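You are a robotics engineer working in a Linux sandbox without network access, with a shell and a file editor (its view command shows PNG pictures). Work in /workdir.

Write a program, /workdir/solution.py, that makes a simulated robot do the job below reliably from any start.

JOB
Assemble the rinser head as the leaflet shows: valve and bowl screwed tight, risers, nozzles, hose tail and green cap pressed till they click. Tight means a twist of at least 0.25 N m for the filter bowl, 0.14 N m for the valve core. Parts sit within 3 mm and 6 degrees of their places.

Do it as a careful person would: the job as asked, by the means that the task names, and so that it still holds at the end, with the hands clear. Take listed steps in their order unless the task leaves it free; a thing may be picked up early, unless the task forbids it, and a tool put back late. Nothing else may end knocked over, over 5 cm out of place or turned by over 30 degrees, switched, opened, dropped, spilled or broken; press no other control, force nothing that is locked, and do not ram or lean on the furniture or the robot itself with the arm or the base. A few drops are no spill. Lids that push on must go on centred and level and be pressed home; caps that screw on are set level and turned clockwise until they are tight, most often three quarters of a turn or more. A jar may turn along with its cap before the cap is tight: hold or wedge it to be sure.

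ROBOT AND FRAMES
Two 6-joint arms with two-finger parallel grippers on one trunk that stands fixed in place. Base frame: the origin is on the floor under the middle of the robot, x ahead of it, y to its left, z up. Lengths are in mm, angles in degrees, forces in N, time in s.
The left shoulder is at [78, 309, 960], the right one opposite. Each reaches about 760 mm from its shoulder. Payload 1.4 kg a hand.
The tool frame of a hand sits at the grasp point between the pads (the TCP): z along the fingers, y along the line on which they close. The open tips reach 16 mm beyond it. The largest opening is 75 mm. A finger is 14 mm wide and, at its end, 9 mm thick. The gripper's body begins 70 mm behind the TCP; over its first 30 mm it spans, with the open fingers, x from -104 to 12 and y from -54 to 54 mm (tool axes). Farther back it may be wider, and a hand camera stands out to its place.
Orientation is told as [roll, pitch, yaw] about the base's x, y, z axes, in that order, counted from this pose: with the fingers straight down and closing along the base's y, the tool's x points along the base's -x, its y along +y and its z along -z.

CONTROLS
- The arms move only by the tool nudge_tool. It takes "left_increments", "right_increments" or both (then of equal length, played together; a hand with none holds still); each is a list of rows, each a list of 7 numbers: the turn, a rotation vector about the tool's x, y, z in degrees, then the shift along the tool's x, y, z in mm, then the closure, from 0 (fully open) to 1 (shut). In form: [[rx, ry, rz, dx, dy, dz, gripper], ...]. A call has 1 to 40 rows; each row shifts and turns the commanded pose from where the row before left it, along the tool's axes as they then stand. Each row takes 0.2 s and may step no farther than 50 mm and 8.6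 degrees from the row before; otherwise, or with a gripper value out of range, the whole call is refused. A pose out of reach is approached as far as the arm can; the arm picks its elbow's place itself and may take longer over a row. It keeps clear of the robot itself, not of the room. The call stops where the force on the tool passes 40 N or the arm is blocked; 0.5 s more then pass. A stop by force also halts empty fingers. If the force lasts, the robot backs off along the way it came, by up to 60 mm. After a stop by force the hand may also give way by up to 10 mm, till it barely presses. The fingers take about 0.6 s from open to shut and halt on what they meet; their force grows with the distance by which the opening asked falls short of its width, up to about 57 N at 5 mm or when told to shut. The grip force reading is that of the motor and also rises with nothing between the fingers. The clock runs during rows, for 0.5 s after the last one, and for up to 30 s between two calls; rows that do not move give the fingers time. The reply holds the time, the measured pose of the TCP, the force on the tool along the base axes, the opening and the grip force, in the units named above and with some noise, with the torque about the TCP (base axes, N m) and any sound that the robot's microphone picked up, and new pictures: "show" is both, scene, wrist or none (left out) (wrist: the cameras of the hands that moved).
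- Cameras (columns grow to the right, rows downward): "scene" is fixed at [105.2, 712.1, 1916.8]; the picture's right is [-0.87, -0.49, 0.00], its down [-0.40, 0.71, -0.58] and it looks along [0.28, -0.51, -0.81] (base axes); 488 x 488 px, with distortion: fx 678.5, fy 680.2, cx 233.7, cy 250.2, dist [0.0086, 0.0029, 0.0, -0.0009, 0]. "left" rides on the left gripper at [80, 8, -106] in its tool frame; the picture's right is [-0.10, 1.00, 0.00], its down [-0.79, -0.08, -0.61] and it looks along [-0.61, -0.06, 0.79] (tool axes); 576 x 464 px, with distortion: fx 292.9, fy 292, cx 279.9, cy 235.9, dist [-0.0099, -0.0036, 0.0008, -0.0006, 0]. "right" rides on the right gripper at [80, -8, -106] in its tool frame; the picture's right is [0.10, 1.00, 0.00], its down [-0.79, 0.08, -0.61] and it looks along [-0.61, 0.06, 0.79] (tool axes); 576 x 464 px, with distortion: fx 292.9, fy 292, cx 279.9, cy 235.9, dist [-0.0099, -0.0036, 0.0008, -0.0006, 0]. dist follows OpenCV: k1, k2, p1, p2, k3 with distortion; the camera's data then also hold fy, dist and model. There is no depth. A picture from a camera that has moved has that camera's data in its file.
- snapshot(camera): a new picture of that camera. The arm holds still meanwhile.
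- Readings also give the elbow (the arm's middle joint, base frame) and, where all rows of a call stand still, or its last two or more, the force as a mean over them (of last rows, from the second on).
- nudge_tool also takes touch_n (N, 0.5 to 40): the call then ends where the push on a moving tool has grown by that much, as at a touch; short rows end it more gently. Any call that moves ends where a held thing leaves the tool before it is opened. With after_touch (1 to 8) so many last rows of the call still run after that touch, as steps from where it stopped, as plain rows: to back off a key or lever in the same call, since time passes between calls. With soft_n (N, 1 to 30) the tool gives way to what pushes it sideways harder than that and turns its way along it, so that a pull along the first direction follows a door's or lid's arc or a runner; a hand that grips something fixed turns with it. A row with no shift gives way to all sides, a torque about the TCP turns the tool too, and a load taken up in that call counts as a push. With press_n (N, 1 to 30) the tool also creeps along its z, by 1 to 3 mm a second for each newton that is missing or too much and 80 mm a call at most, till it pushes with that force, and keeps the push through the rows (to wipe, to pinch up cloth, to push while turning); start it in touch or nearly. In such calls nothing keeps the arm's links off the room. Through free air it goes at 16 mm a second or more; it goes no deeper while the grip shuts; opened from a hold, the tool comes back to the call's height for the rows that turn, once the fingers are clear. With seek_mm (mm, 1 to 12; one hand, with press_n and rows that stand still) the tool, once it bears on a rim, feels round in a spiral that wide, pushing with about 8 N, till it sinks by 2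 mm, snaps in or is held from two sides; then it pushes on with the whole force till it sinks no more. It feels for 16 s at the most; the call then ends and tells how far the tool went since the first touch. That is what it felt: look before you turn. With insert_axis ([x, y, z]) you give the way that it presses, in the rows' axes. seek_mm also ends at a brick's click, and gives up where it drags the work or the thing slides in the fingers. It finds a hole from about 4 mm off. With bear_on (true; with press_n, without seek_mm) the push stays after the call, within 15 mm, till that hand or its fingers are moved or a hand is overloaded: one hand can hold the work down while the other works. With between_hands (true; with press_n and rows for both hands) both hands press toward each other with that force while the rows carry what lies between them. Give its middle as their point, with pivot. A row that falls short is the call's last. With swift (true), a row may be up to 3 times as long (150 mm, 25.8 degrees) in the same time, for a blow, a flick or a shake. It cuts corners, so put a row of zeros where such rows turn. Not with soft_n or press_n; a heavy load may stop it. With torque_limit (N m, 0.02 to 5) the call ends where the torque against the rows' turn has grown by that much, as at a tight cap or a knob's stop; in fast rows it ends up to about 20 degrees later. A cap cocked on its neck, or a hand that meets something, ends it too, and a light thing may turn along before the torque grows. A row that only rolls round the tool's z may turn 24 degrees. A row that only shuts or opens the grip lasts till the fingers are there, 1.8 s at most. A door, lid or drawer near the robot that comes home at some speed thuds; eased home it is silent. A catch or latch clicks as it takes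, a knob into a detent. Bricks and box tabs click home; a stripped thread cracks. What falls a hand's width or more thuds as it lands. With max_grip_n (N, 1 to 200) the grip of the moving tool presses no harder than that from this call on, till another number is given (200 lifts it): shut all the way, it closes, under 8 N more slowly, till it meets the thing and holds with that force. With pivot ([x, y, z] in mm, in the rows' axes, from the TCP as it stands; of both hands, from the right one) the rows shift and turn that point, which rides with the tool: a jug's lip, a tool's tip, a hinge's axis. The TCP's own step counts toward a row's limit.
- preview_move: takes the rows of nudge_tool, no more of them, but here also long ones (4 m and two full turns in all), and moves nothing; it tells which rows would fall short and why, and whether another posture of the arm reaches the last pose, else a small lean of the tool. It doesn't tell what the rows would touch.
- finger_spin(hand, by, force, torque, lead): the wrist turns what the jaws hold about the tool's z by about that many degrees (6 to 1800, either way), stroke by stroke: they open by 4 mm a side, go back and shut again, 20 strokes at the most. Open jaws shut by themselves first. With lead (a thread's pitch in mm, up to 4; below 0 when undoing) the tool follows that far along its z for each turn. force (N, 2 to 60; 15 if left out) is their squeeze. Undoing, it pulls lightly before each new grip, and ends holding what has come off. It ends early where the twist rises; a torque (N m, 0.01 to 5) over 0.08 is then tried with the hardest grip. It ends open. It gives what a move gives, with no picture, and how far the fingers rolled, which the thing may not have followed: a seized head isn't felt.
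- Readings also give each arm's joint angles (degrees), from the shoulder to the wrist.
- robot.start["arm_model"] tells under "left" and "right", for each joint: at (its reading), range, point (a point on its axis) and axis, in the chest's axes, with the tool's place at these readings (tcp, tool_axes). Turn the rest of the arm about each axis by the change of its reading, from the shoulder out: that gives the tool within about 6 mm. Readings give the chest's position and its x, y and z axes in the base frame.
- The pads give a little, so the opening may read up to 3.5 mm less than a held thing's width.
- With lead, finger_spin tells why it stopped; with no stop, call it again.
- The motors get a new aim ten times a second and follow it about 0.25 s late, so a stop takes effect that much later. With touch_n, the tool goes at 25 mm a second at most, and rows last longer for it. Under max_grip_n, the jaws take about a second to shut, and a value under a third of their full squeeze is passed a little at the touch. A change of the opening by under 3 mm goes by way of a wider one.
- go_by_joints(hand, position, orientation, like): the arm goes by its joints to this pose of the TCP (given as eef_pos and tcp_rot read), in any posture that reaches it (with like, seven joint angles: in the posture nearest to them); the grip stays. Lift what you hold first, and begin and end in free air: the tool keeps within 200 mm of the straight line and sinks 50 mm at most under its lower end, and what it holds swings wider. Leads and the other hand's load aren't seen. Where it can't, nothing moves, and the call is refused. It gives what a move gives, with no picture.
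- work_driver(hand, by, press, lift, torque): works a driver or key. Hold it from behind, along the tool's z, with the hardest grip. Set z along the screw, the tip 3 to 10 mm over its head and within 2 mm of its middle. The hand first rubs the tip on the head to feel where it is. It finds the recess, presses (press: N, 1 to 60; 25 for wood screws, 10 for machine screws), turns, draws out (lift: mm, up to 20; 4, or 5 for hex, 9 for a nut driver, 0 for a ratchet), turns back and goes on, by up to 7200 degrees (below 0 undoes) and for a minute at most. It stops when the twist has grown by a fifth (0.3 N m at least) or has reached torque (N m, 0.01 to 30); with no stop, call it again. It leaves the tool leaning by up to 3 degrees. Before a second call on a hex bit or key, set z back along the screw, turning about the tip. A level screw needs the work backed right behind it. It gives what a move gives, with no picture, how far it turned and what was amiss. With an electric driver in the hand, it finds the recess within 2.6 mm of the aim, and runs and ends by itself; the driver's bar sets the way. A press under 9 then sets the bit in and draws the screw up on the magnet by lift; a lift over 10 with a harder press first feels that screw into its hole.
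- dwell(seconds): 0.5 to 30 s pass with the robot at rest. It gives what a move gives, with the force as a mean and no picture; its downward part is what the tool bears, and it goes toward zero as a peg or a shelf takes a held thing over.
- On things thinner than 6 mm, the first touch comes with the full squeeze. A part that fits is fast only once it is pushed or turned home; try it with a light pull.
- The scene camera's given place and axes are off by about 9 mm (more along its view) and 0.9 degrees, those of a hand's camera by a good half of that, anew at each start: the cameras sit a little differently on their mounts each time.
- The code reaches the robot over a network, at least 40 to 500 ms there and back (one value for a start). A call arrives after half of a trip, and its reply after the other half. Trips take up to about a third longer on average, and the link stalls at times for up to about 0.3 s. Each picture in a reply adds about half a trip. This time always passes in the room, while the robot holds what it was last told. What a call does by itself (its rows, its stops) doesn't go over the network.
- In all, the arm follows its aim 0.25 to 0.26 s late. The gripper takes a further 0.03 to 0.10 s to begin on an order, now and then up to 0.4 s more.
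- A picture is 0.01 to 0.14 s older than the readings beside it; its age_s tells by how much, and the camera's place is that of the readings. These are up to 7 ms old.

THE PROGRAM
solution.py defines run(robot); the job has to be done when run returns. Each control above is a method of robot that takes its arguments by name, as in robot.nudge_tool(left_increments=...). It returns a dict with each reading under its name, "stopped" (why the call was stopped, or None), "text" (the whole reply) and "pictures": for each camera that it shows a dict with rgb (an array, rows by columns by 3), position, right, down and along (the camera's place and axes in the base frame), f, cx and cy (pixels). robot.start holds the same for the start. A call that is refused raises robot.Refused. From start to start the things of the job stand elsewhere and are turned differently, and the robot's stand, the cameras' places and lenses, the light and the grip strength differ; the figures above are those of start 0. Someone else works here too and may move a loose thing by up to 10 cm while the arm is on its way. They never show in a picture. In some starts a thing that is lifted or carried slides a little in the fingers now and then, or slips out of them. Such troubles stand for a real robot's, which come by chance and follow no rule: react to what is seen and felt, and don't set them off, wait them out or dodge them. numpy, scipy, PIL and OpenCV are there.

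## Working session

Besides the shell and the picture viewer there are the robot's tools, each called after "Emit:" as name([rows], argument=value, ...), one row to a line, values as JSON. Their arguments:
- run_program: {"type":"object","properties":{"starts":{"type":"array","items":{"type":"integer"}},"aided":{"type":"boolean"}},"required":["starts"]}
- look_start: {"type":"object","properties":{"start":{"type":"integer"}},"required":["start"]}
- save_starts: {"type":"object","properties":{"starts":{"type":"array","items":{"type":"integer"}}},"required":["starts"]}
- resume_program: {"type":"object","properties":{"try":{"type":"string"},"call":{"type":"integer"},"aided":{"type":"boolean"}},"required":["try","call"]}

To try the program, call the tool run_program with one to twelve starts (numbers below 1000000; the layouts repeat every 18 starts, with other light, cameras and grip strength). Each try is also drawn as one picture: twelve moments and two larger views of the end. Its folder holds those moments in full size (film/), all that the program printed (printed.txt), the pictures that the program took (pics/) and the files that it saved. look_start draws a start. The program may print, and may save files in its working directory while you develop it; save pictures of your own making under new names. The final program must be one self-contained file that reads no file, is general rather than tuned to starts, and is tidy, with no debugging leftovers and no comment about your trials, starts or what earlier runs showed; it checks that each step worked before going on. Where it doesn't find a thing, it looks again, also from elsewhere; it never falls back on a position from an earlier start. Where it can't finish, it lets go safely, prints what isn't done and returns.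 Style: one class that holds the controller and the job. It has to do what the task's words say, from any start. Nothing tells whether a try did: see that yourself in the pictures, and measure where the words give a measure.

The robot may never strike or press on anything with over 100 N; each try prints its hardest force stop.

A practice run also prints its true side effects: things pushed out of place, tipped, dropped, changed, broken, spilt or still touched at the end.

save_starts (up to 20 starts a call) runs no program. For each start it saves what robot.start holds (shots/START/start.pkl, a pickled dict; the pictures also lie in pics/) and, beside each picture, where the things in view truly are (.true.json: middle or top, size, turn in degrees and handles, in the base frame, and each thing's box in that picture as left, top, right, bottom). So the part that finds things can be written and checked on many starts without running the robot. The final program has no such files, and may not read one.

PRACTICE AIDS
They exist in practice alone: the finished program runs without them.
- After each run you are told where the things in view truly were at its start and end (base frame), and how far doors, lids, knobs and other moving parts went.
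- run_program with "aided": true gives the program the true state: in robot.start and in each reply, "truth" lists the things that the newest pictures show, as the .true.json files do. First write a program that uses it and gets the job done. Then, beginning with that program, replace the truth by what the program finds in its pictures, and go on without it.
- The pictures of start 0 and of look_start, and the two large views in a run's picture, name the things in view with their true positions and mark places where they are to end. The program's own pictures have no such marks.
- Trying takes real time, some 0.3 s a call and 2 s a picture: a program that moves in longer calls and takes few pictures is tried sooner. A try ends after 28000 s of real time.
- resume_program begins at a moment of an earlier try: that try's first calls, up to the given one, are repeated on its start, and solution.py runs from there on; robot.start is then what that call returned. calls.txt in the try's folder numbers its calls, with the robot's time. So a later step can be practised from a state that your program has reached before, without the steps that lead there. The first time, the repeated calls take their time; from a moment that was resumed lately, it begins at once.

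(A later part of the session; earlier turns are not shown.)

```bash
cd /workdir; cat src/a_geometry.py src/a_palette.py src/b_shapes.py
```

```text
import itertools
import re
from types import SimpleNamespace as Record

import cv2
import numpy as np
from scipy.optimize import least_squares
from scipy.spatial.transform import Rotation

# ---------------------------------------------------------------- frames (4 x 4, mm and degrees)

X, Y, Z = np.eye(3)
HANDS = ("left", "right")
FINGERS_DOWN = np.diag([-1.0, 1.0, -1.0])
inv = np.linalg.inv
norm = np.linalg.norm


def unit(v):
    v = np.asarray(v, float)
    return v / np.maximum(norm(v, axis=-1, keepdims=True), 1e-9)


def frame(place=(0, 0, 0), axes=np.eye(3)):
    pose = np.eye(4)
    pose[:3, :3], pose[:3, 3] = axes, place
    return pose


def turn(vector):
    return frame(axes=cv2.Rodrigues(np.radians(np.array(vector, float)))[0])


def shift(x=0.0, y=0.0, z=0.0):
    return frame((x, y, z))


def twist(step):
    """The frame shifted by step[:3] and turned by the rotation vector step[3:]."""
    return frame(step[:3]) @ turn(step[3:])


def untwist(pose):
    return np.r_[pose[:3, 3], Rotation.from_matrix(pose[:3, :3]).as_rotvec(degrees=True)]


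def planar(x, y, z, yaw):
    return shift(x, y, z) @ turn(Z * yaw)


def apply(pose, points):
    return np.asarray(points, float) @ pose[:3, :3].T + pose[:3, 3]


def heading(v):
    return np.degrees(np.arctan2(v[1], v[0]))


def angle_between(a, b):
    return np.degrees(np.arccos(np.clip(unit(a) @ unit(b), -1, 1)))


def ring(count):
    a = np.arange(count) * 2 * np.pi / count
    return np.c_[np.cos(a), np.sin(a), np.zeros(count)]


# ---------------------------------------------------------------- the arms

SIDE = {"left": -1, "right": 1}
SHOULDER = {hand: np.array([60.0, -300.0 * SIDE[hand], 960.0]) for hand in HANDS}
UPPER_ARM, FOREARM, ELBOW_STEP, WRIST_LINK, SHOULDER_STEP = 264.0, 245.0, 60.0, 74.0, 20.0
WRIST_TO_TCP = np.array([44.4, 0.0, 166.2])
JOINT_LOW = np.array([-148.0, -88, 30, -88, 2, -118])
JOINT_HIGH = np.array([173.0, 118, 175, 88, 178, 118])
JOINT_LAG = np.array([0.25, 0.75, 0.55, 0.37, 0.43, 0.4])  # how far friction keeps a joint from its aim
BACKLASH = np.array([0.16, 0.06, 0.02, 0.01, 0.03, 0.05])
STIFFNESS = np.array([80, 80, 80, 10, 10, 10]) * 1000 * np.radians(1) ** 2  # N mm of work per square degree
JOINT_PLAY = np.array([0.1, 0.1, 0.05, 0.1, 0.18, 0.1])  # what is left unknown of a joint's angle


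def forward(hand, q):
    side = SIDE[hand]
    pitch = np.radians(np.cumsum(q[1:4]))
    sin, cos = np.sin(pitch), np.cos(pitch)
    out = SHOULDER_STEP + UPPER_ARM * sin[0] + FOREARM * sin[1] - ELBOW_STEP * cos[1] + WRIST_LINK * sin[2]
    up = UPPER_ARM * cos[0] + FOREARM * cos[1] + ELBOW_STEP * sin[1] + WRIST_LINK * cos[2]
    wrist = planar(*SHOULDER[hand], side * q[0]) @ shift(out, 0, up) @ turn(Y * sum(q[1:4]))
    return wrist @ turn(X * side * (q[4] - 90)) @ turn(Z * side * q[5]) @ frame(WRIST_TO_TCP)


def inverse(hand, pose):
    """Joint angles for one pose or a stack of poses; NaN where out of reach."""
    side, axes = SIDE[hand], pose[..., :3, :3]
    wrist = pose[..., :3, 3] - SHOULDER[hand] - axes @ WRIST_TO_TCP
    swing = np.arctan2(wrist[..., 1], wrist[..., 0])
    sin, cos = np.sin(swing)[..., None], np.cos(swing)[..., None]
    ahead = cos * axes[..., 0, :] + sin * axes[..., 1, :]
    aside = cos * axes[..., 1, :] - sin * axes[..., 0, :]
    pitch = np.arctan2(ahead[..., 2], axes[..., 2, 2]) % (2 * np.pi)
    out = np.hypot(wrist[..., 0], wrist[..., 1]) - SHOULDER_STEP - WRIST_LINK * np.sin(pitch)
    up = wrist[..., 2] - WRIST_LINK * np.cos(pitch)
    lower = np.hypot(FOREARM, ELBOW_STEP)
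    stretch = (out ** 2 + up ** 2 - UPPER_ARM ** 2 - lower ** 2) / (2 * UPPER_ARM * lower)
    bend = np.arccos(np.where(np.abs(stretch) <= 1, stretch, np.nan))
    shoulder = np.arctan2(out, up) - np.arctan2(lower * np.sin(bend), UPPER_ARM + lower * np.cos(bend))
    elbow = bend + np.arctan2(ELBOW_STEP, FOREARM)
    yaw = np.pi / 2 - side * np.arcsin(np.clip(aside[..., 2], -1, 1))
    roll = side * np.arctan2(aside[..., 0], aside[..., 1])
    return np.degrees(np.stack([side * swing, shoulder, elbow, pitch - shoulder - elbow, yaw, roll], -1))


def joint_margin(q):
    return np.nan_to_num(np.minimum(q - JOINT_LOW, JOINT_HIGH - q).min(-1), nan=-99.0)


def tool_pose(place, azimuth, lean=0.0, roll=0.0):
    """The fingers point down, their tips leaning toward the azimuth; the camera is behind them at roll 0."""
    return planar(*place, azimuth) @ turn(-Y * lean) @ frame(axes=FINGERS_DOWN) @ turn(Z * roll)


def slopes_of(function, count, step=0.01):
    """The value of a vector function at zero, and its derivatives there."""
    value = function(np.zeros(count))
    return value, np.stack([function(step * way) - value for way in np.eye(count)], 1) / step


def bent(q, lag):
    """The links' angles for the motors' angles q, which trail their aim by lag: sag under gravity, and backlash."""
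    r, sag = np.radians(q), np.zeros(np.shape(q))
    sag[..., 1], sag[..., 2] = 0.59 * np.sin(r[..., 1]) - 0.49, 0.44
    sag[..., 3] = 0.92 * np.sin(r[..., 1:4].sum(-1)) - 0.14 * np.cos(r[..., 5]) - 0.27
    sag[..., 4] = 0.61 * np.cos(r[..., 4]) + 0.17 * np.sin(r[..., 5])
    return q + sag - BACKLASH * np.tanh(2 * np.nan_to_num(lag) / JOINT_LAG)


def true_forward(hand, q, error):
    """The tool's pose for an arm whose error holds six joint offsets and a shift of its base."""
    return frame(error[6:9]) @ forward(hand, q + error[:6])


def error_prior(hand):
    """Information on an arm's error: it turns the tool by degrees, but shifts it by little."""
    q = inverse(hand, tool_pose(SHOULDER[hand] + [320, 0, -40], 0))
    slopes = slopes_of(lambda error: true_forward(hand, q, error)[:3, 3], 9)[1]
    return slopes.T @ slopes / 2.0 ** 2 + np.diag(np.array([0.7, 0.35, 0.25, 2.8, 2.5, 2.5, 14, 4, 1.2]) ** -2)


# Colours as bell curves over (log red/green, log blue/green, log brightness), each relative to the table cloth:
# name, weight, middle, and the upper triangle of the matrix that scales the curve to unit width.
PALETTE = [
    ("cloth", 0.22, (-0.027, -0.153, 0.152), (17.0, 12.1, 1.5, 5.5, 0.7, 1.3)),
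    ("cloth", 7.78, (0.002, 0.000, 0.001), (63.9, -16.9, 1.2, 57.1, 0.7, 8.1)),
    ("wood", 0.33, (0.140, -0.468, -0.031), (43.1, 15.3, 1.3, 10.3, -1.9, 2.8)),
    ("wood", 3.67, (0.089, -0.414, 0.629), (41.6, 20.0, 1.8, 19.9, -3.2, 7.1)),
    ("grey", 0.21, (-0.113, -0.049, -0.163), (42.7, 16.3, -0.5, 29.4, 0.0, 4.2)),
    ("grey", 1.79, (-0.129, -0.038, 0.551), (75.4, -1.9, 0.4, 77.9, -0.2, 8.9)),
    ("blue", 0.82, (-0.583, 0.396, 0.307), (19.0, 34.7, 3.0, 23.5, 2.6, 6.4)),
    ("blue", 0.18, (-0.379, 0.285, -0.016), (15.5, 17.4, 0.8, 8.9, 1.6, 2.4)),
    ("brass", 0.35, (0.262, -1.404, -0.506), (17.7, 3.2, -1.9, 3.2, -2.3, 3.4)),
    ("brass", 0.65, (0.155, -0.874, -0.224), (23.7, 4.7, 1.9, 3.8, -1.5, 2.1)),
    ("steel", 0.59, (-0.085, -0.102, 0.377), (57.2, 18.3, -0.2, 40.0, -1.4, 3.8)),
    ("steel", 0.41, (0.035, -0.228, 0.035), (46.2, 17.5, 2.6, 8.2, 2.5, 2.8)),
    ("black", 1.00, (-0.023, -0.106, -0.689), (23.3, 13.3, 0.2, 9.1, 1.6, 2.7)),
    ("white", 0.11, (-0.026, -0.164, 0.208), (34.4, 17.4, 1.2, 8.1, -0.4, 3.7)),
    ("white", 0.89, (-0.062, -0.128, 0.750), (59.3, 29.1, 1.0, 35.2, -2.3, 4.5)),
    ("yellow", 1.00, (0.075, -1.235, 0.336), (23.4, 1.7, 3.6, 3.7, -2.1, 3.3)),
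    ("red", 1.00, (0.659, -0.282, 0.119), (10.7, -13.2, 5.9, 14.8, -2.0, 5.8)),
    ("glass", 0.35, (-0.140, -0.095, -0.201), (17.5, 5.0, 1.4, 10.4, 0.0, 4.1)),
    ("glass", 0.65, (-0.211, 0.073, -0.575), (29.0, 17.3, 1.5, 15.2, -4.1, 4.5)),
    ("green", 1.00, (-0.803, -0.534, 0.122), (9.4, -14.8, 2.0, 18.3, -2.4, 4.5)),
    ("brown", 0.50, (0.252, -0.699, -0.499), (32.5, 7.5, 2.2, 5.5, -2.1, 2.0)),
    ("navy", 0.50, (-0.816, 0.552, -0.504), (10.6, 28.2, 1.6, 17.4, 3.6, 2.9)),
]
COLOUR = {name: index for index, name in enumerate(dict.fromkeys(row[0] for row in PALETTE))}

# ---------------------------------------------------------------- the shapes of things

TABLE = 740.0
BENCH = np.array([[322.0, -480.0], [700.0, 540.0]])  # the stretch of table that the arms work on


def block(colour, size, at):
    """A box whose underside has its middle at the given point."""
    half = np.array(size) / 2
    return Record(colour=colour, half=half, middle=at + half * Z, radii=None)


def drum(colour, low, high, radii, bore=0.0, at=(0.0, 0.0)):
    """An upright cylinder or cone, with a bore; with no height it is only a mark on a face."""
    radii = np.ones(2) * radii
    half = np.array([radii.max(), radii.max(), (high - low) / 2])
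    return Record(colour=colour, half=half, middle=np.r_[at, (low + high) / 2], radii=radii, bore=bore)


DECK = 24.6  # height of the manifold's top face
RISER_PORTS = ((-60.0, 46.0), (60.0, 46.0))
HOSE_PORT, VALVE_BOSS, NECK = (-90.0, -35.0), (-22.0, -35.0), (68.0, -35.0)
BAR_HOLES = (-75.0, -25.0, 25.0, 75.0)

SHAPES = {
    "manifold": [block("grey", (239.3, 149.5, 20.6), (0, 0, DECK - 20.6)),
                 *(drum("blue", DECK, DECK + 1.8, 12.4, 8.2, port) for port in RISER_PORTS),
                 drum("blue", DECK, DECK + 1.8, 10.35, 6.1, HOSE_PORT),
                 drum("brass", DECK, DECK + 6.3, 11.25, 7.4, VALVE_BOSS),
                 drum("grey", DECK, DECK + 11, 18.35, 15.7, NECK), drum("grey", DECK, DECK + 14.4, 5.45, 0, NECK)],
    "board": [block("wood", (299.5, 209.6, 9), (0, 0, 0)), block("wood", (290, 39.8, 16.6), (0, -78, 9)),
              block("wood", (9.5, 56, 7.5), (0, 0, 9)),
              *(drum("brown", 25.6, 25.6, r, 0, (50 * k - 125, -78)) for k, r in enumerate([5.7] * 4 + [6.6, 7.6]))],
    "bar": [block("blue", (196, 26, 26), (0, 0, 0)), *(drum("navy", 26, 26, 5, 0, (x, 0)) for x in BAR_HOLES)],
    "riser": [drum("white", 0, 60, 8, 4.5)],
    "nozzle": [drum("yellow", 0, 7, 4.8), drum("yellow", 7, 18, 9), drum("yellow", 18, 25, (9, 5))],
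    "seal": [drum("red", 0, 4, 24, 20)],
    "cartridge": [drum("blue", 0, 3, 15, 6.5), drum("white", 3, 57, 14.5), drum("blue", 57, 60, 15, 6.5)],
    "bowl": [drum("black", 0, 12, 24.5, 19), drum("glass", 12, 64, 23)],
    "core": [drum("steel", 0, 16, 7), drum("steel", 16, 29, 12.5), drum("steel", 29, 40, 3.7)],
    "cap": [drum("green", 0, 9, 8), drum("green", 9, 19, 17), drum("green", 19, 21, (17, 14.5))],
    "tail": [drum("brass", 0, 14, 5.5), drum("brass", 14, 24, 10), drum("brass", 24, 46, 5.3, 2.7)],
}
LANDMARKS = ("manifold", "board")
PARTS = {"bar": 1, "seal": 1, "cap": 1, "nozzle": 4, "cartridge": 1, "riser": 2, "bowl": 1, "tail": 1, "core": 1}
KEY_COLOUR = {"bar": "blue", "seal": "red", "cap": "green", "nozzle": "yellow", "cartridge": "white", "riser": "white",
              "bowl": "glass", "tail": "brass", "core": "steel"}
TILTS = {"bar": (0,), "seal": (0,), "cap": (0, 52, 180), "nozzle": (0, 90, 122, 180), "cartridge": (0, 90),
         "riser": (0, 90), "bowl": (0, 90, 180), "tail": (0, 72, 102), "core": (0, 71, 128)}  # how each can rest
HEIGHT = {kind: max(s.middle[2] + s.half[2] for s in shape) for kind, shape in SHAPES.items()}
RADIUS = {kind: max(s.half[1] for s in shape) for kind, shape in SHAPES.items()}
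SIZE = {kind: norm([max(s.half[0] for s in shape), RADIUS[kind] * (shape[0].radii is None), HEIGHT[kind] / 2]) + 1
        for kind, shape in SHAPES.items()}


def middle_of(thing):
    return apply(thing.pose, Z * HEIGHT[thing.kind] / 2)


def distance_to(shape, points):
    """Signed distance from points, given in the shape's own frame, to its surface."""
    nearest = np.full(points.shape[:-1], np.inf)
    for solid in shape:
        local = points - solid.middle
        if solid.radii is None:
            over = np.abs(local) - solid.half
        elif solid.half[2] > 0:
            out = np.hypot(local[..., 0], local[..., 1])
            wall = out - np.interp(local[..., 2], [-solid.half[2], solid.half[2]], solid.radii)
            if solid.bore:
                wall = np.maximum(wall, solid.bore - out)
            over = np.stack([wall, np.abs(local[..., 2]) - solid.half[2]], -1)
        else:
            continue
        nearest = np.minimum(nearest, norm(np.maximum(over, 0), axis=-1) + np.minimum(over.max(-1), 0))
    return nearest


def edges_of(solid, eye):
    """Yields runs of points on the edges of a solid as seen from the eye, with their tangents."""
    def line(a, b):
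        count = int(np.clip(norm(b - a) / 2.5, 2, 24))
        return a + (b - a) * (np.arange(count)[:, None] + 0.5) / count, np.tile(unit(b - a), (count, 1))

    if solid.radii is None:
        for axis, a, b in itertools.product(range(3), (-1, 1), (-1, 1)):
            if solid.half[axis] > 6:
                ends = [solid.middle + solid.half * np.roll([end, a, b], axis) for end in (-1, 1)]
                yield line(*ends)
        return
    ends = [solid.middle - Z * solid.half[2], solid.middle + Z * solid.half[2]]
    for end, radius in list(zip(ends, solid.radii))[:2 if solid.half[2] else 1]:
        for size in filter(None, (radius, solid.bore)):
            spokes = ring(int(np.clip(2.5 * size, 12, 40)))
            yield end + size * spokes, np.cross(Z, spokes)
    local = eye - solid.middle
    if solid.half[2] > 2:
        slope = (solid.radii[1] - solid.radii[0]) / (2 * solid.half[2])
        grazing = (solid.radii.mean() + slope * local[2]) / max(norm(local[:2]), 1e-6)
        if abs(grazing) < 1:
            for sense in (-1, 1):
                spoke = turn(Z * (heading(local) + sense * np.degrees(np.arccos(grazing))))[:3, 0]
                yield line(ends[0] + spoke * solid.radii[0], ends[1] + spoke * solid.radii[1])


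def hidden_by(shape, points, eye, steps=(0.8, 2, 4, 7, 11, 16, 23, 32, 45)):
    rays = points[:, None] + unit(eye - points)[:, None] * np.array(steps)[:, None]
    return distance_to(shape, rays).min(1) < -0.2


def outline(shape, eye):
    """The visible edges of a shape: points, tangents, the way into their solid, and its colour."""
    runs = [(points, tangents, solid.middle - points, np.full(len(points), COLOUR[solid.colour]))
            for solid in shape for points, tangents in edges_of(solid, eye)]
    fields = [np.concatenate(field) for field in zip(*runs)]
    seen = ~hidden_by(shape, fields[0], eye)
    return [field[seen] for field in fields]


def skin_of(shape, count):
    """About so many points spread over a shape's surface, with normals scaled by area, and colours."""
    solids = [solid for solid in shape if solid.half[2] > 0]
    step = np.sqrt(sum(7 * solid.half @ np.roll(solid.half, 1) for solid in solids) / count)

    def spread(half):
        number = max(int(round(2 * half / step)), 1)
        return (np.arange(number) + 0.5) * 2 * half / number - half, 2 * half / number

    rows = []
    for solid in solids:
        patches = []
        if solid.radii is None:
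            for axis, sense in itertools.product(range(3), (-1, 1)):
                depth, (us, du), (vs, dv) = solid.half[axis], *map(spread, np.roll(solid.half, -axis)[1:])
                patches += [(np.roll([sense * depth, u, v], axis), np.roll(X, axis) * sense * du * dv)
                            for u in us for v in vs]
        else:
            heights, tall = spread(solid.half[2])
            taper = (solid.radii[0] - solid.radii[1]) / (2 * solid.half[2])
            bands = [(solid.radii.mean() - taper * z, z, tall, taper * tall) for z in heights]
            for sense, radius in zip((-1, 1), solid.radii):
                offsets, wide = spread((radius - solid.bore) / 2)
                bands += [((radius + solid.bore) / 2 + r, sense * solid.half[2], 0, sense * wide) for r in offsets]
            for radius, z, out, up in bands:
                spokes = ring(max(int(2 * np.pi * radius / step), 4))
                patches += [(s * radius + Z * z, (s * out + Z * up) * 2 * np.pi * radius / len(spokes)) for s in spokes]
        rows += [(solid.middle + point, normal, COLOUR[solid.colour]) for point, normal in patches]
    points, normals, colours = map(np.array, zip(*rows))
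    outside = distance_to(shape, points + 0.3 * unit(normals)) > 0
    return Record(points=points[outside], normals=normals[outside], colours=colours[outside])


def corners_of(shape):
    """Points along the edges of a shape, among them those that it can rest on."""
    return np.vstack([points for solid in shape if solid.half[2] > 0 for points, _ in edges_of(solid, solid.middle)])


SKIN = {kind: skin_of(SHAPES[kind], 200) for kind in PARTS}
CORNERS = {kind: corners_of(SHAPES[kind]) for kind in PARTS}

# One finger at no opening, in the tool's frame: its outer edge nearest the camera, its inner edge farthest from it.
FINGER_OUTER = np.array([[6.8, 2.5, 13.9], [7.2, 7.1, -13.5], [8.5, 21.6, -52.0], [5.8, 23.7, -66.2]])
FINGER_INNER = np.array([[4.7, 0.0, 14.5], [-4.4, 0.0, 14.4], [-16.5, -0.2, 0.1], [-45.6, 1.6, -33.2]])


def finger_edges(gap):
    share = np.linspace(0.12, 0.88, 7)[:, None]
    points, tangents = [], []
    for side, corners in itertools.product((1, -1), (FINGER_OUTER, FINGER_INNER)):
        corners = (corners + Y * gap / 2) * [1, side, 1]
        for a, b in zip(corners, corners[1:]):
            points.append(a + (b - a) * share)
            tangents.append(np.tile(unit(b - a), (len(share), 1)))
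    for side in (1, -1):
        points.append([(FINGER_OUTER[0] * [1, 0.5, 1] + Y * gap / 2) * [1, side, 1]] * 2)
        tangents.append([Y] * 2)
    return np.vstack(points), np.vstack(tangents)
```

```bash
cd /workdir; cat src/c_grasps.py src/c_vision.py
```

```text
# ---------------------------------------------------------------- the hand's shape, and the ways to hold a part

FULL_GAP = 75.0
PARK = {hand: tool_pose((270, -470 * SIDE[hand], 1000), 0) for hand in HANDS}


def box_points(low, high, step):
    """Points over the faces of a box."""
    spans = [np.linspace(a, b, int(np.ceil((b - a) / step)) + 1) for a, b in zip(low, high)]
    points = np.stack(np.meshgrid(*spans), -1).reshape(-1, 3)
    return points[((points == low) | (points == high)).any(1)]


def hand_points():
    """Points on the shut hand in the tool's frame: x, y, z, the room that each needs, and its finger's side."""
    rows = []
    for z in (16, 9, 1, -8, -18, -30, -43, -57):
        back, thick = np.interp(-z, [-16, 0, 33, 70], [-6, -16, -46, -78]), np.interp(-z, [-16, 14, 52], [6, 10, 22])
        rows += [(x, side * y, z, np.interp(-z, [-16, 0, 30], [0, 1, 4]), side)
                 for x in np.linspace(back, 7, int((7 - back) / 11) + 2) for y in (0, thick) for side in (1, -1)]
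    body = np.vstack([box_points((-104, -56, -100), (12, 56, -70), 15), box_points((66, -20, -124), (94, 20, -92), 16),
                      box_points((12, -12, -150), (70, 12, -110), 24), box_points((-90, -46, -215), (2, 46, -125), 46)])
    return np.vstack([rows, np.c_[body, np.tile([6, 0], (len(body), 1))]])


HAND = hand_points()


def hand_at(gap):
    return HAND[:, :3] + HAND[:, 4:] * Y * gap / 2



# Where a part is pinched: height on its axis, width there, and how much less good than the best place that is.
PINCHES = {"riser": ((46, 16, 0), (32, 16, 1)), "nozzle": ((13, 18, 0),), "cartridge": ((45, 30, 0), (30, 30, 1)),
           "bowl": ((46, 46, 0), (32, 46, 1)), "core": ((23, 25, 0),), "cap": ((14, 34, 0),),
           "tail": ((19, 20, 0), (35, 11, 1)), "seal": ((2, 48, 0),)}


def grasps_of(kind):
    """The ways to hold a part: the tool's pose in the part's frame, the width, a cost, and if it can be fitted so."""
    grasps, body = [], HAND[HAND[:, 2] < -60, :3]

    def add(pose, width, cost, fits, depths):
        for depth in depths:
            tool = pose @ shift(z=-depth)
            if distance_to(SHAPES[kind], apply(tool, body)).min() > 8:
                grasps.append(Record(pose=tool, width=width, cost=cost + 0.08 * depth, fits=fits))

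    if kind == "bar":
        for along, lean, tip in itertools.product(range(-75, 76, 25), range(-30, 51, 10), (0, -12, 12, -24, 24)):
            pose = shift(along, 0, 15) @ turn(X * tip) @ tool_pose((0, 0, 0), 0, lean)
            add(pose, 26 + abs(tip) / 4, abs(along) / 30 + (lean / 35) ** 2 + abs(tip) / 5, tip == along == 0, (3, 8))
        return grasps
    for (height, width, cost), lean in itertools.product(PINCHES[kind], np.arange(-180, 180, 7.5)):
        steep = min(abs(lean), 180 - abs(lean)) if kind == "seal" else 0
        add(tool_pose((0, 0, height), 0, lean), width, cost + (steep / 20) ** 2, True, (12,) if kind == "seal" else (3, 7, 11))
    if kind not in ("seal", "cap"):
        add(shift(z=HEIGHT[kind] / 2) @ turn(X * 90), HEIGHT[kind], 3, False, (3, 7, 11))
    return grasps


GRASPS = {kind: grasps_of(kind) for kind in PARTS}


def spins_of(kind, pose):
    """The part's pose, turned about its own axis in every way that looks the same."""
    if kind == "bar":
        return np.array([pose, pose @ turn(Z * 180)])
    level = np.degrees(np.arctan2(pose[2, 1], pose[2, 0])) if abs(pose[2, 2]) < 0.99 else -heading(pose[:, 0])
    return np.array([pose @ turn(Z * (level + spin)) for spin in range(0, 360, 10)])


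# Where the left hand's camera looks from at first (x, y, z, azimuth, lean); the right one mirrors it.
SURVEY = ((330, 430, 1000, 0, 0), (500, 440, 990, 10, 22), (440, 430, 960, -80, -10), (430, 230, 960, -75, -5),
          (500, 170, 990, -20, 25), (340, 150, 1000, -15, 0), (430, 150, 960, 65, 0))

RELIEF_CORNER, RELIEF_CELL, RELIEF_RINGS = np.array([100.0, -700.0]), 2.0, (0, 4, 8, 16)


def heights_on(relief, points):
    """Heights under points, each the greatest within one of the rings; far below where nothing is known."""
    return sample(relief, (points[..., :2] - RELIEF_CORNER) / RELIEF_CELL, cv2.INTER_NEAREST)


def room_on(relief, poses, points, needs):
    """For each pose, by how much points that ride with it clear the relief, beyond what they need."""
    placed = points.astype(np.float32) @ np.swapaxes(poses[:, :3, :3], 1, 2).astype(np.float32) + poses[:, None, :3, 3]
    over = placed[..., 2:] - heights_on(relief, placed)
    return (np.maximum(over, np.float32([-99, 1.5, 5, 10])).min(-1) - needs).min(-1)


def sounds_in(text):
    return [sound.strip() for line in re.findall(r"heard: (.*)", text) for sound in line.split(",")]


class Setback(Exception):
    """A step went otherwise than meant; the job looks again and tries anew."""


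# ---------------------------------------------------------------- pictures

def project(view, points):
    """Pixels of points given in the camera's frame."""
    depth = np.maximum(points[..., 2], 1.0)
    x, y = points[..., 0] / depth, points[..., 1] / depth
    k1, k2, p1, p2, k3 = view.dist
    r2 = np.minimum(x * x + y * y, 3.0)
    scale = 1 + r2 * (k1 + r2 * (k2 + r2 * k3))
    u = x * scale + 2 * p1 * x * y + p2 * (r2 + 2 * x * x)
    v = y * scale + 2 * p2 * x * y + p1 * (r2 + 2 * y * y)
    return np.stack([u, v], -1) * view.focal + view.centre


def pixels_of(view, points):
    return project(view, apply(inv(view.eye), points))


def sample(image, pixels, how=cv2.INTER_LINEAR):
    """The image's values at an array of pixels; zero outside it."""
    flat = np.clip(pixels.reshape(-1, 2), -9, 9999).astype(np.float32)
    grid = np.resize(flat, (len(flat) // 1024 + 1, min(len(flat) + 1, 1024), 2))
    values = cv2.remap(image, grid, None, how).reshape(-1, *image.shape[2:])
    return values[:len(flat)].reshape(pixels.shape[:-1] + image.shape[2:]).astype(np.float32)


def is_clear(view, pixels):
    return sample(view.clear, pixels, cv2.INTER_NEAREST) > 0


def share_of(view, colour, pixels):
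    return sample(view.colours[colour], pixels) / 255


def clear_of_gripper(view, mount, margin=7):
    """1 where the picture shows the room, 0 where it shows the hand."""
    mask = np.zeros(view.rgb.shape[:2], np.uint8)
    mask[3:-3, 3:-3] = 1
    for side in (1, -1):
        corners = (np.vstack([FINGER_OUTER, FINGER_INNER[::-1]]) + Y * view.gap / 2) * [1, side, 1]
        polygon = np.round(project(view, apply(inv(mount), corners))).astype(np.int32)
        cv2.fillPoly(mask, [polygon], 0)
        cv2.polylines(mask, [polygon], True, 0, 2 * margin)
    mask[int(project(view, apply(inv(mount), FINGER_OUTER[2]))[1]):] = 0
    return mask


def over_bench(view):
    """1 where the picture shows the bench or something with the bench behind it."""
    rows, columns = np.mgrid[:view.rgb.shape[0], :view.rgb.shape[1]].astype(np.float32)
    rays = np.dstack([(columns - view.centre[0]) / view.focal[0], (rows - view.centre[1]) / view.focal[1],
                      np.ones_like(rows)]) @ view.eye[:3, :3].T
    hits = view.eye[:2, 3] + rays[..., :2] * (view.eye[2, 3] - TABLE) / np.maximum(-rays[..., 2:], 1e-3)
    return view.clear * ((hits > BENCH[0]) & (hits < BENCH[1])).all(-1).astype(np.uint8)


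def cloth_colour(view):
    """Log colour of the table cloth, which tells the picture's exposure and cast; None if too little shows."""
    xs, ys = (np.arange(low, high, 6.0) for low, high in BENCH.T)
    pixels = pixels_of(view, np.stack(np.meshgrid(xs, ys, TABLE), -1).reshape(-1, 3))
    logs = np.log(sample(view.rgb, pixels[is_clear(view, pixels)]) + 4)
    if len(logs) < 60:
        return None
    logs = logs[logs[:, 1] < logs[:, [0, 2]].mean(1)]
    if len(logs) < 30:
        return None
    centre = np.median(logs[logs.sum(1) <= np.median(logs.sum(1))], 0)
    for _ in range(4):
        weight = np.exp(-((logs - centre) ** 2).sum(1) / 0.2)
        centre = weight @ logs / weight.sum()
    return centre


def colour_features(rgb, cloth):
    red, green, blue = np.moveaxis(np.log(rgb + np.float32(4)) - cloth, -1, 0)
    return np.stack([red - green, blue - green, (red + green + blue) / 3], -1).astype(np.float32)


LOOKS_LIKE = {("white", "steel"): 0.35, ("steel", "white"): 0.3, ("glass", "black"): 0.7, ("black", "glass"): 0.45,
              ("blue", "navy"): 0.8, ("brass", "brown"): 0.4}


def colour_shares(rgb, cloth):
    """For each named colour, a picture of how likely each pixel shows it, from 0 to 255."""
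    features = colour_features(rgb, cloth)
    likelihood = np.zeros((len(COLOUR),) + rgb.shape[:2], np.float32)
    for name, weight, mean, (a, b, c, d, e, f) in PALETTE:
        whiten = np.float32([[a, b, c], [0, d, e], [0, 0, f]])
        apart = cv2.transform(features, np.c_[whiten, -whiten @ mean].astype(np.float32))
        likelihood[COLOUR[name]] += weight * a * d * f / (1 + cv2.transform(apart * apart, np.ones((1, 3))) / 9) ** 6
    shares = likelihood / (likelihood.sum(0) + 1e-3)
    for (name, other), part in LOOKS_LIKE.items():
        shares[COLOUR[name]] += part * likelihood[COLOUR[other]] / (likelihood.sum(0) + 1e-3)
    return (255 * np.minimum(shares, 1)).astype(np.uint8)


def normals_of(view, pose, points, tangents):
    """Pixels of edge points on a body at that pose in the camera's frame, and the edges' normals there."""
    pixels = project(view, apply(pose, points))
    along = unit(project(view, apply(pose, points + 0.05 * tangents)) - pixels)
    return pixels, along[:, ::-1] * [-1, 1]


def strongest(response, offsets, reach):
    """Offset and height of the best peak in each row, with a liking for near ones."""
    index = np.clip((response / (1 + (offsets / reach) ** 2 / 2)).argmax(1), 1, len(offsets) - 2)
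    before, peak, after = (response[np.arange(len(index)), index + k] for k in (-1, 0, 1))
    fraction = np.clip(0.5 * (before - after) / np.minimum(before - 2 * peak + after, -1e-6), -1, 1)
    offset = offsets[index] + fraction * (offsets[1] - offsets[0])
    return offset, peak * (np.abs(offset) < reach)


def contrast_edges(view, pixels, normals, reach):
    """How far along each normal the picture's sharpest step lies, and a weight from 0 to 1."""
    offsets = np.arange(-reach - 1.5, reach + 1.6, 0.5)
    lines = pixels[:, None] + offsets[:, None] * normals[:, None]
    aside = 0.8 * normals[:, None, ::-1] * [-1, 1]
    colours = sum(sample(view.rgb, lines + k * aside, cv2.INTER_CUBIC) for k in (-1, 0, 1)) / 3
    offset, step = strongest(norm(colours[:, 2:] - colours[:, :-2], axis=-1), offsets[1:-1], reach)
    return offset, np.clip((step - 4) / (0.1 * colours.mean((1, 2)) + 6), 0, 1)


def colour_edges(view, pixels, outward, colours, reach):
    """How far along each normal the expected colour ends, and a weight from 0 to 1."""
    offsets = np.arange(-reach - 4, reach + 4.1)
    share = np.zeros((len(pixels), len(offsets)))
    for colour in np.unique(colours):
        mine = colours == colour
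        share[mine] = share_of(view, colour, pixels[mine, None] + offsets[:, None] * outward[mine, None])
    total = np.cumsum(share, 1)
    step = (total[:, 2:-4] - total[:, :-6] + share[:, :-6] - total[:, 6:] + total[:, 3:-3]) / 3
    offset, step = strongest(step, offsets[3:-3], reach)
    return offset, np.clip(2 * step - 0.4, 0, 1)


def fit_shape(shape, views, pose_of, doubt, reaches, screens=()):
    """Fits a shape to the edges in the views.

    pose_of(x) is its pose for the parameters x, whose doubt is a covariance or a list of spreads. Each reach,
    in pixels, is one round of looking for edges. Screens are other things that may hide it. Where there are
    several views, each may slip a little. The result holds the pose, the parameters with their information
    matrix, and how many edge points were looked for and how many matched.
    """
    count = len(doubt)
    prior = np.eye(count + 2 * len(views)) * (0.5 if len(views) > 1 else 1e4)
    prior[:count, :count] = inv(doubt if np.ndim(doubt) == 2 else np.diag(np.square(doubt)))
    x, information, matched, sought = np.zeros(len(prior)), prior, 0, 0
    for reach in reaches:
        pose, moves = slopes_of(lambda change: pose_of(x[:count] + change).ravel(), count)
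        pose, rows = pose.reshape(4, 4), []
        for index, view in enumerate(views):
            to_camera, slip = inv(view.eye), slice(count + 2 * index, count + 2 * index + 2)
            points, tangents, inward, colours = outline(shape, apply(inv(pose), view.eye[:3, 3]))
            pixels, normals = normals_of(view, to_camera @ pose, points, tangents)
            keep = is_clear(view, pixels) & ~screened(screens, apply(pose, points), view)
            if keep.sum() < 4:
                continue
            points, inward, colours, pixels, normals = (a[keep] for a in (points, inward, colours, pixels, normals))
            inside = project(view, apply(to_camera @ pose, points + 0.05 * inward)) - pixels
            normals = normals * np.where((inside * normals).sum(1) > 0, -1, 1)[:, None]
            if reach > 3:
                offset, weight = colour_edges(view, pixels + x[slip], normals, colours, reach)
            else:
                offset, weight = contrast_edges(view, pixels + x[slip], normals, reach)
            slopes = np.zeros((len(points), len(x)))
            for k in range(count):
                moved = project(view, apply(to_camera @ (pose + 0.01 * moves[:, k].reshape(4, 4)), points))
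                slopes[:, k] = ((moved - pixels) * normals).sum(1) / 0.01
            slopes[:, slip] = normals
            rows.append((slopes, offset, weight))
        if not rows:
            break
        slopes, offsets, weights = map(np.concatenate, zip(*rows))
        change = np.zeros(len(x))
        for scale in (reach, reach / 2, reach / 3, reach / 4, reach / 4):
            trust = weights / (1 + ((slopes @ change - offsets) / scale) ** 2) / max(reach / 2, 0.8) ** 2
            information = slopes.T @ (slopes * trust[:, None]) + prior
            change = np.linalg.solve(information, slopes.T @ (trust * offsets) - prior @ x)
        x = x + change
        matched, sought = (weights * (np.abs(slopes @ change - offsets) < 0.8)).sum(), len(offsets)
    return Record(pose=pose_of(x[:count]), x=x[:count], doubt=inv(information)[:count, :count],
                  matched=matched, sought=sought, quality=matched / max(sought, 10))


def screened(things, points, view):
    """Which of the points one of the things hides from the view."""
    hidden, eye = np.zeros(len(points), bool), view.eye[:3, 3]
    rays = unit(eye - points)
    for thing in things:
        offset = middle_of(thing) - points
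        along = np.maximum((offset * rays).sum(1), 0)
        near = ~hidden & (norm(offset - along[:, None] * rays, axis=1) < SIZE[thing.kind])
        if near.any():
            local = inv(thing.pose)
            steps = np.maximum(along[near, None] + np.arange(-SIZE[thing.kind], SIZE[thing.kind], 4), 2)
            probes = apply(local, points[near, None] + rays[near, None] * steps[..., None])
            hidden[near] = distance_to(SHAPES[thing.kind], probes).min(1) < 0.5
    return hidden


def colour_match(kind, poses, views, screens=()):
    """How well the views' colours suit a part at each of the poses, which differ in their place only.

    Returns the net area that matches, in square mm a view, and the area that shows.
    """
    skin, net, area = SKIN[kind], np.zeros(len(poses)), 0.0
    pose = poses[len(poses) // 2]
    for view in views:
        eye = apply(inv(pose), view.eye[:3, 3])
        facing = (skin.normals * unit(eye - skin.points)).sum(1)
        shown = np.flatnonzero(facing > 0)
        shown = shown[~hidden_by(SHAPES[kind], skin.points[shown], eye, (2, 6, 12, 22))]
        shown = shown[~screened(screens, apply(pose, skin.points[shown]), view)]
        pixels = pixels_of(view, skin.points[shown] @ pose[:3, :3].T + poses[:, None, :3, 3])
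        share = np.zeros(pixels.shape[:2])
        for colour in np.unique(skin.colours[shown]):
            mine = skin.colours[shown] == colour
            share[:, mine] = share_of(view, colour, pixels[:, mine])
        weight = sample(view.bench, pixels, cv2.INTER_NEAREST) * facing[shown]
        net += ((np.minimum(1.4 * share, 1) - 0.45) * weight).sum(1) / 0.55 / len(views)
        area += weight[len(poses) // 2].sum() / len(views)
    return net, area


def fit_mount(views, mount):
    """Where the camera truly sits on the hand, from the edges of the fingers; with its information matrix."""
    gradients = []
    for view in views:
        smooth = cv2.GaussianBlur(np.sqrt(view.rgb, dtype=np.float32).mean(-1), (0, 0), 1.2)
        gradients.append(np.dstack([cv2.Sobel(smooth, cv2.CV_32F, 1, 0), cv2.Sobel(smooth, cv2.CV_32F, 0, 1)]))
    first = views[0]
    points, tangents = finger_edges(np.mean([view.gap for view in views]))
    normals = normals_of(first, inv(mount), points, tangents)[1]
    best = np.zeros(3)
    for step, count in ((1.5, 8), (0.5, 3)):
        tries = best + step * np.array(list(itertools.product(range(-count, count + 1), repeat=3)))
        pixels = project(first, apply(inv(mount), points) - tries[:, None])
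        score = sum(np.minimum(np.abs((sample(g, pixels) * normals).sum(-1)), 1.5).sum(1) for g in gradients)
        best = tries[score.argmax()]
    x, spread = np.r_[best, 0, 0, 0], np.array([4, 4, 4, 0.3, 0.3, 0.3])
    for reach in (3, 2, 2, 1.5):
        pixels = project(first, apply(inv(mount @ twist(x)), points))
        offsets, weights = np.stack([contrast_edges(view, pixels, normals, reach) for view in views], 1)
        edges = pixels + offsets[..., None] * normals
        weights = np.sqrt(weights * (pixels[:, 1] < 330) / len(views))

        def misses(values):
            miss = ((project(first, apply(inv(mount @ twist(values)), points)) - edges) * normals).sum(-1)
            return np.r_[(weights * miss / np.hypot(0.5, miss * 2 / reach)).ravel(), values / spread]

        fit = least_squares(misses, x)
        x = fit.x
    return x, fit.jac.T @ fit.jac


def plan_view(view, colour, height, cell):
    """A colour's share, and where the view tells it, laid out on a level plane over the bench."""
    xs, ys = (np.arange(low - 40, high + 40, cell) for low, high in BENCH.T)
    grid = np.stack(np.meshgrid(xs, ys, height), -1)[:, :, 0]
    pixels = pixels_of(view, grid)
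    clear = is_clear(view, pixels)
    return grid, share_of(view, COLOUR[colour], pixels) * clear, clear


def search_flat(kind, view, near=None, cell=4.0):
    """The level poses of a large flat thing that suit the view best, near a given pose or anywhere."""
    shape = SHAPES[kind]
    top = shape[0].middle[2] + shape[0].half[2]
    planes = {}
    for colour in {solid.colour for solid in shape}:
        grid, share, clear = plan_view(view, colour, TABLE + top, cell)
        planes[colour] = (share - 0.5 * clear if colour == shape[0].colour else share).astype(np.float32)
    half = int(norm(shape[0].half[:2]) / cell) + 3
    span = np.arange(-half, half + 1) * cell
    patch = np.stack(np.meshgrid(span, span, 0.0), -1)[:, :, 0]
    yaws = np.arange(0, 360, 4) if near is None else heading(near[:, 0]) + np.arange(-9, 10, 3)
    allowed = True if near is None else norm(grid[..., :2] - near[:2, 3], axis=-1) < 50
    best, found = 0.2 if near is not None else 0.4, []
    for yaw in yaws:
        local, score = apply(turn(-Z * yaw), patch), 0
        for colour, plane in planes.items():
            if colour == shape[0].colour:
                kernel = (np.abs(local[..., :2]) < shape[0].half[:2]).all(-1)
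            else:
                kernel = sum(3 * np.exp(-norm(local[..., :2] - s.middle[:2], axis=-1) ** 2 / 500)
                             for s in shape if s.colour == colour)
            score = score + cv2.filter2D(plane, -1, kernel.astype(np.float32), borderType=cv2.BORDER_CONSTANT)
        score = score * allowed / (2 * shape[0].half[0] * shape[0].half[1] / cell ** 2)
        if score.max() > best:
            best, found = score.max(), [planar(*grid.reshape(-1, 3)[score.argmax(), :2], TABLE, yaw)]
    return found if near is not None else found + [pose @ turn(Z * 180) for pose in found]


def marks_shown(kind, view, pose):
    """How many of a landmark's ports or holes lie in the clear part of the view."""
    return is_clear(view, pixels_of(view, apply(pose, [solid.middle for solid in SHAPES[kind][1:]]))).sum()
```

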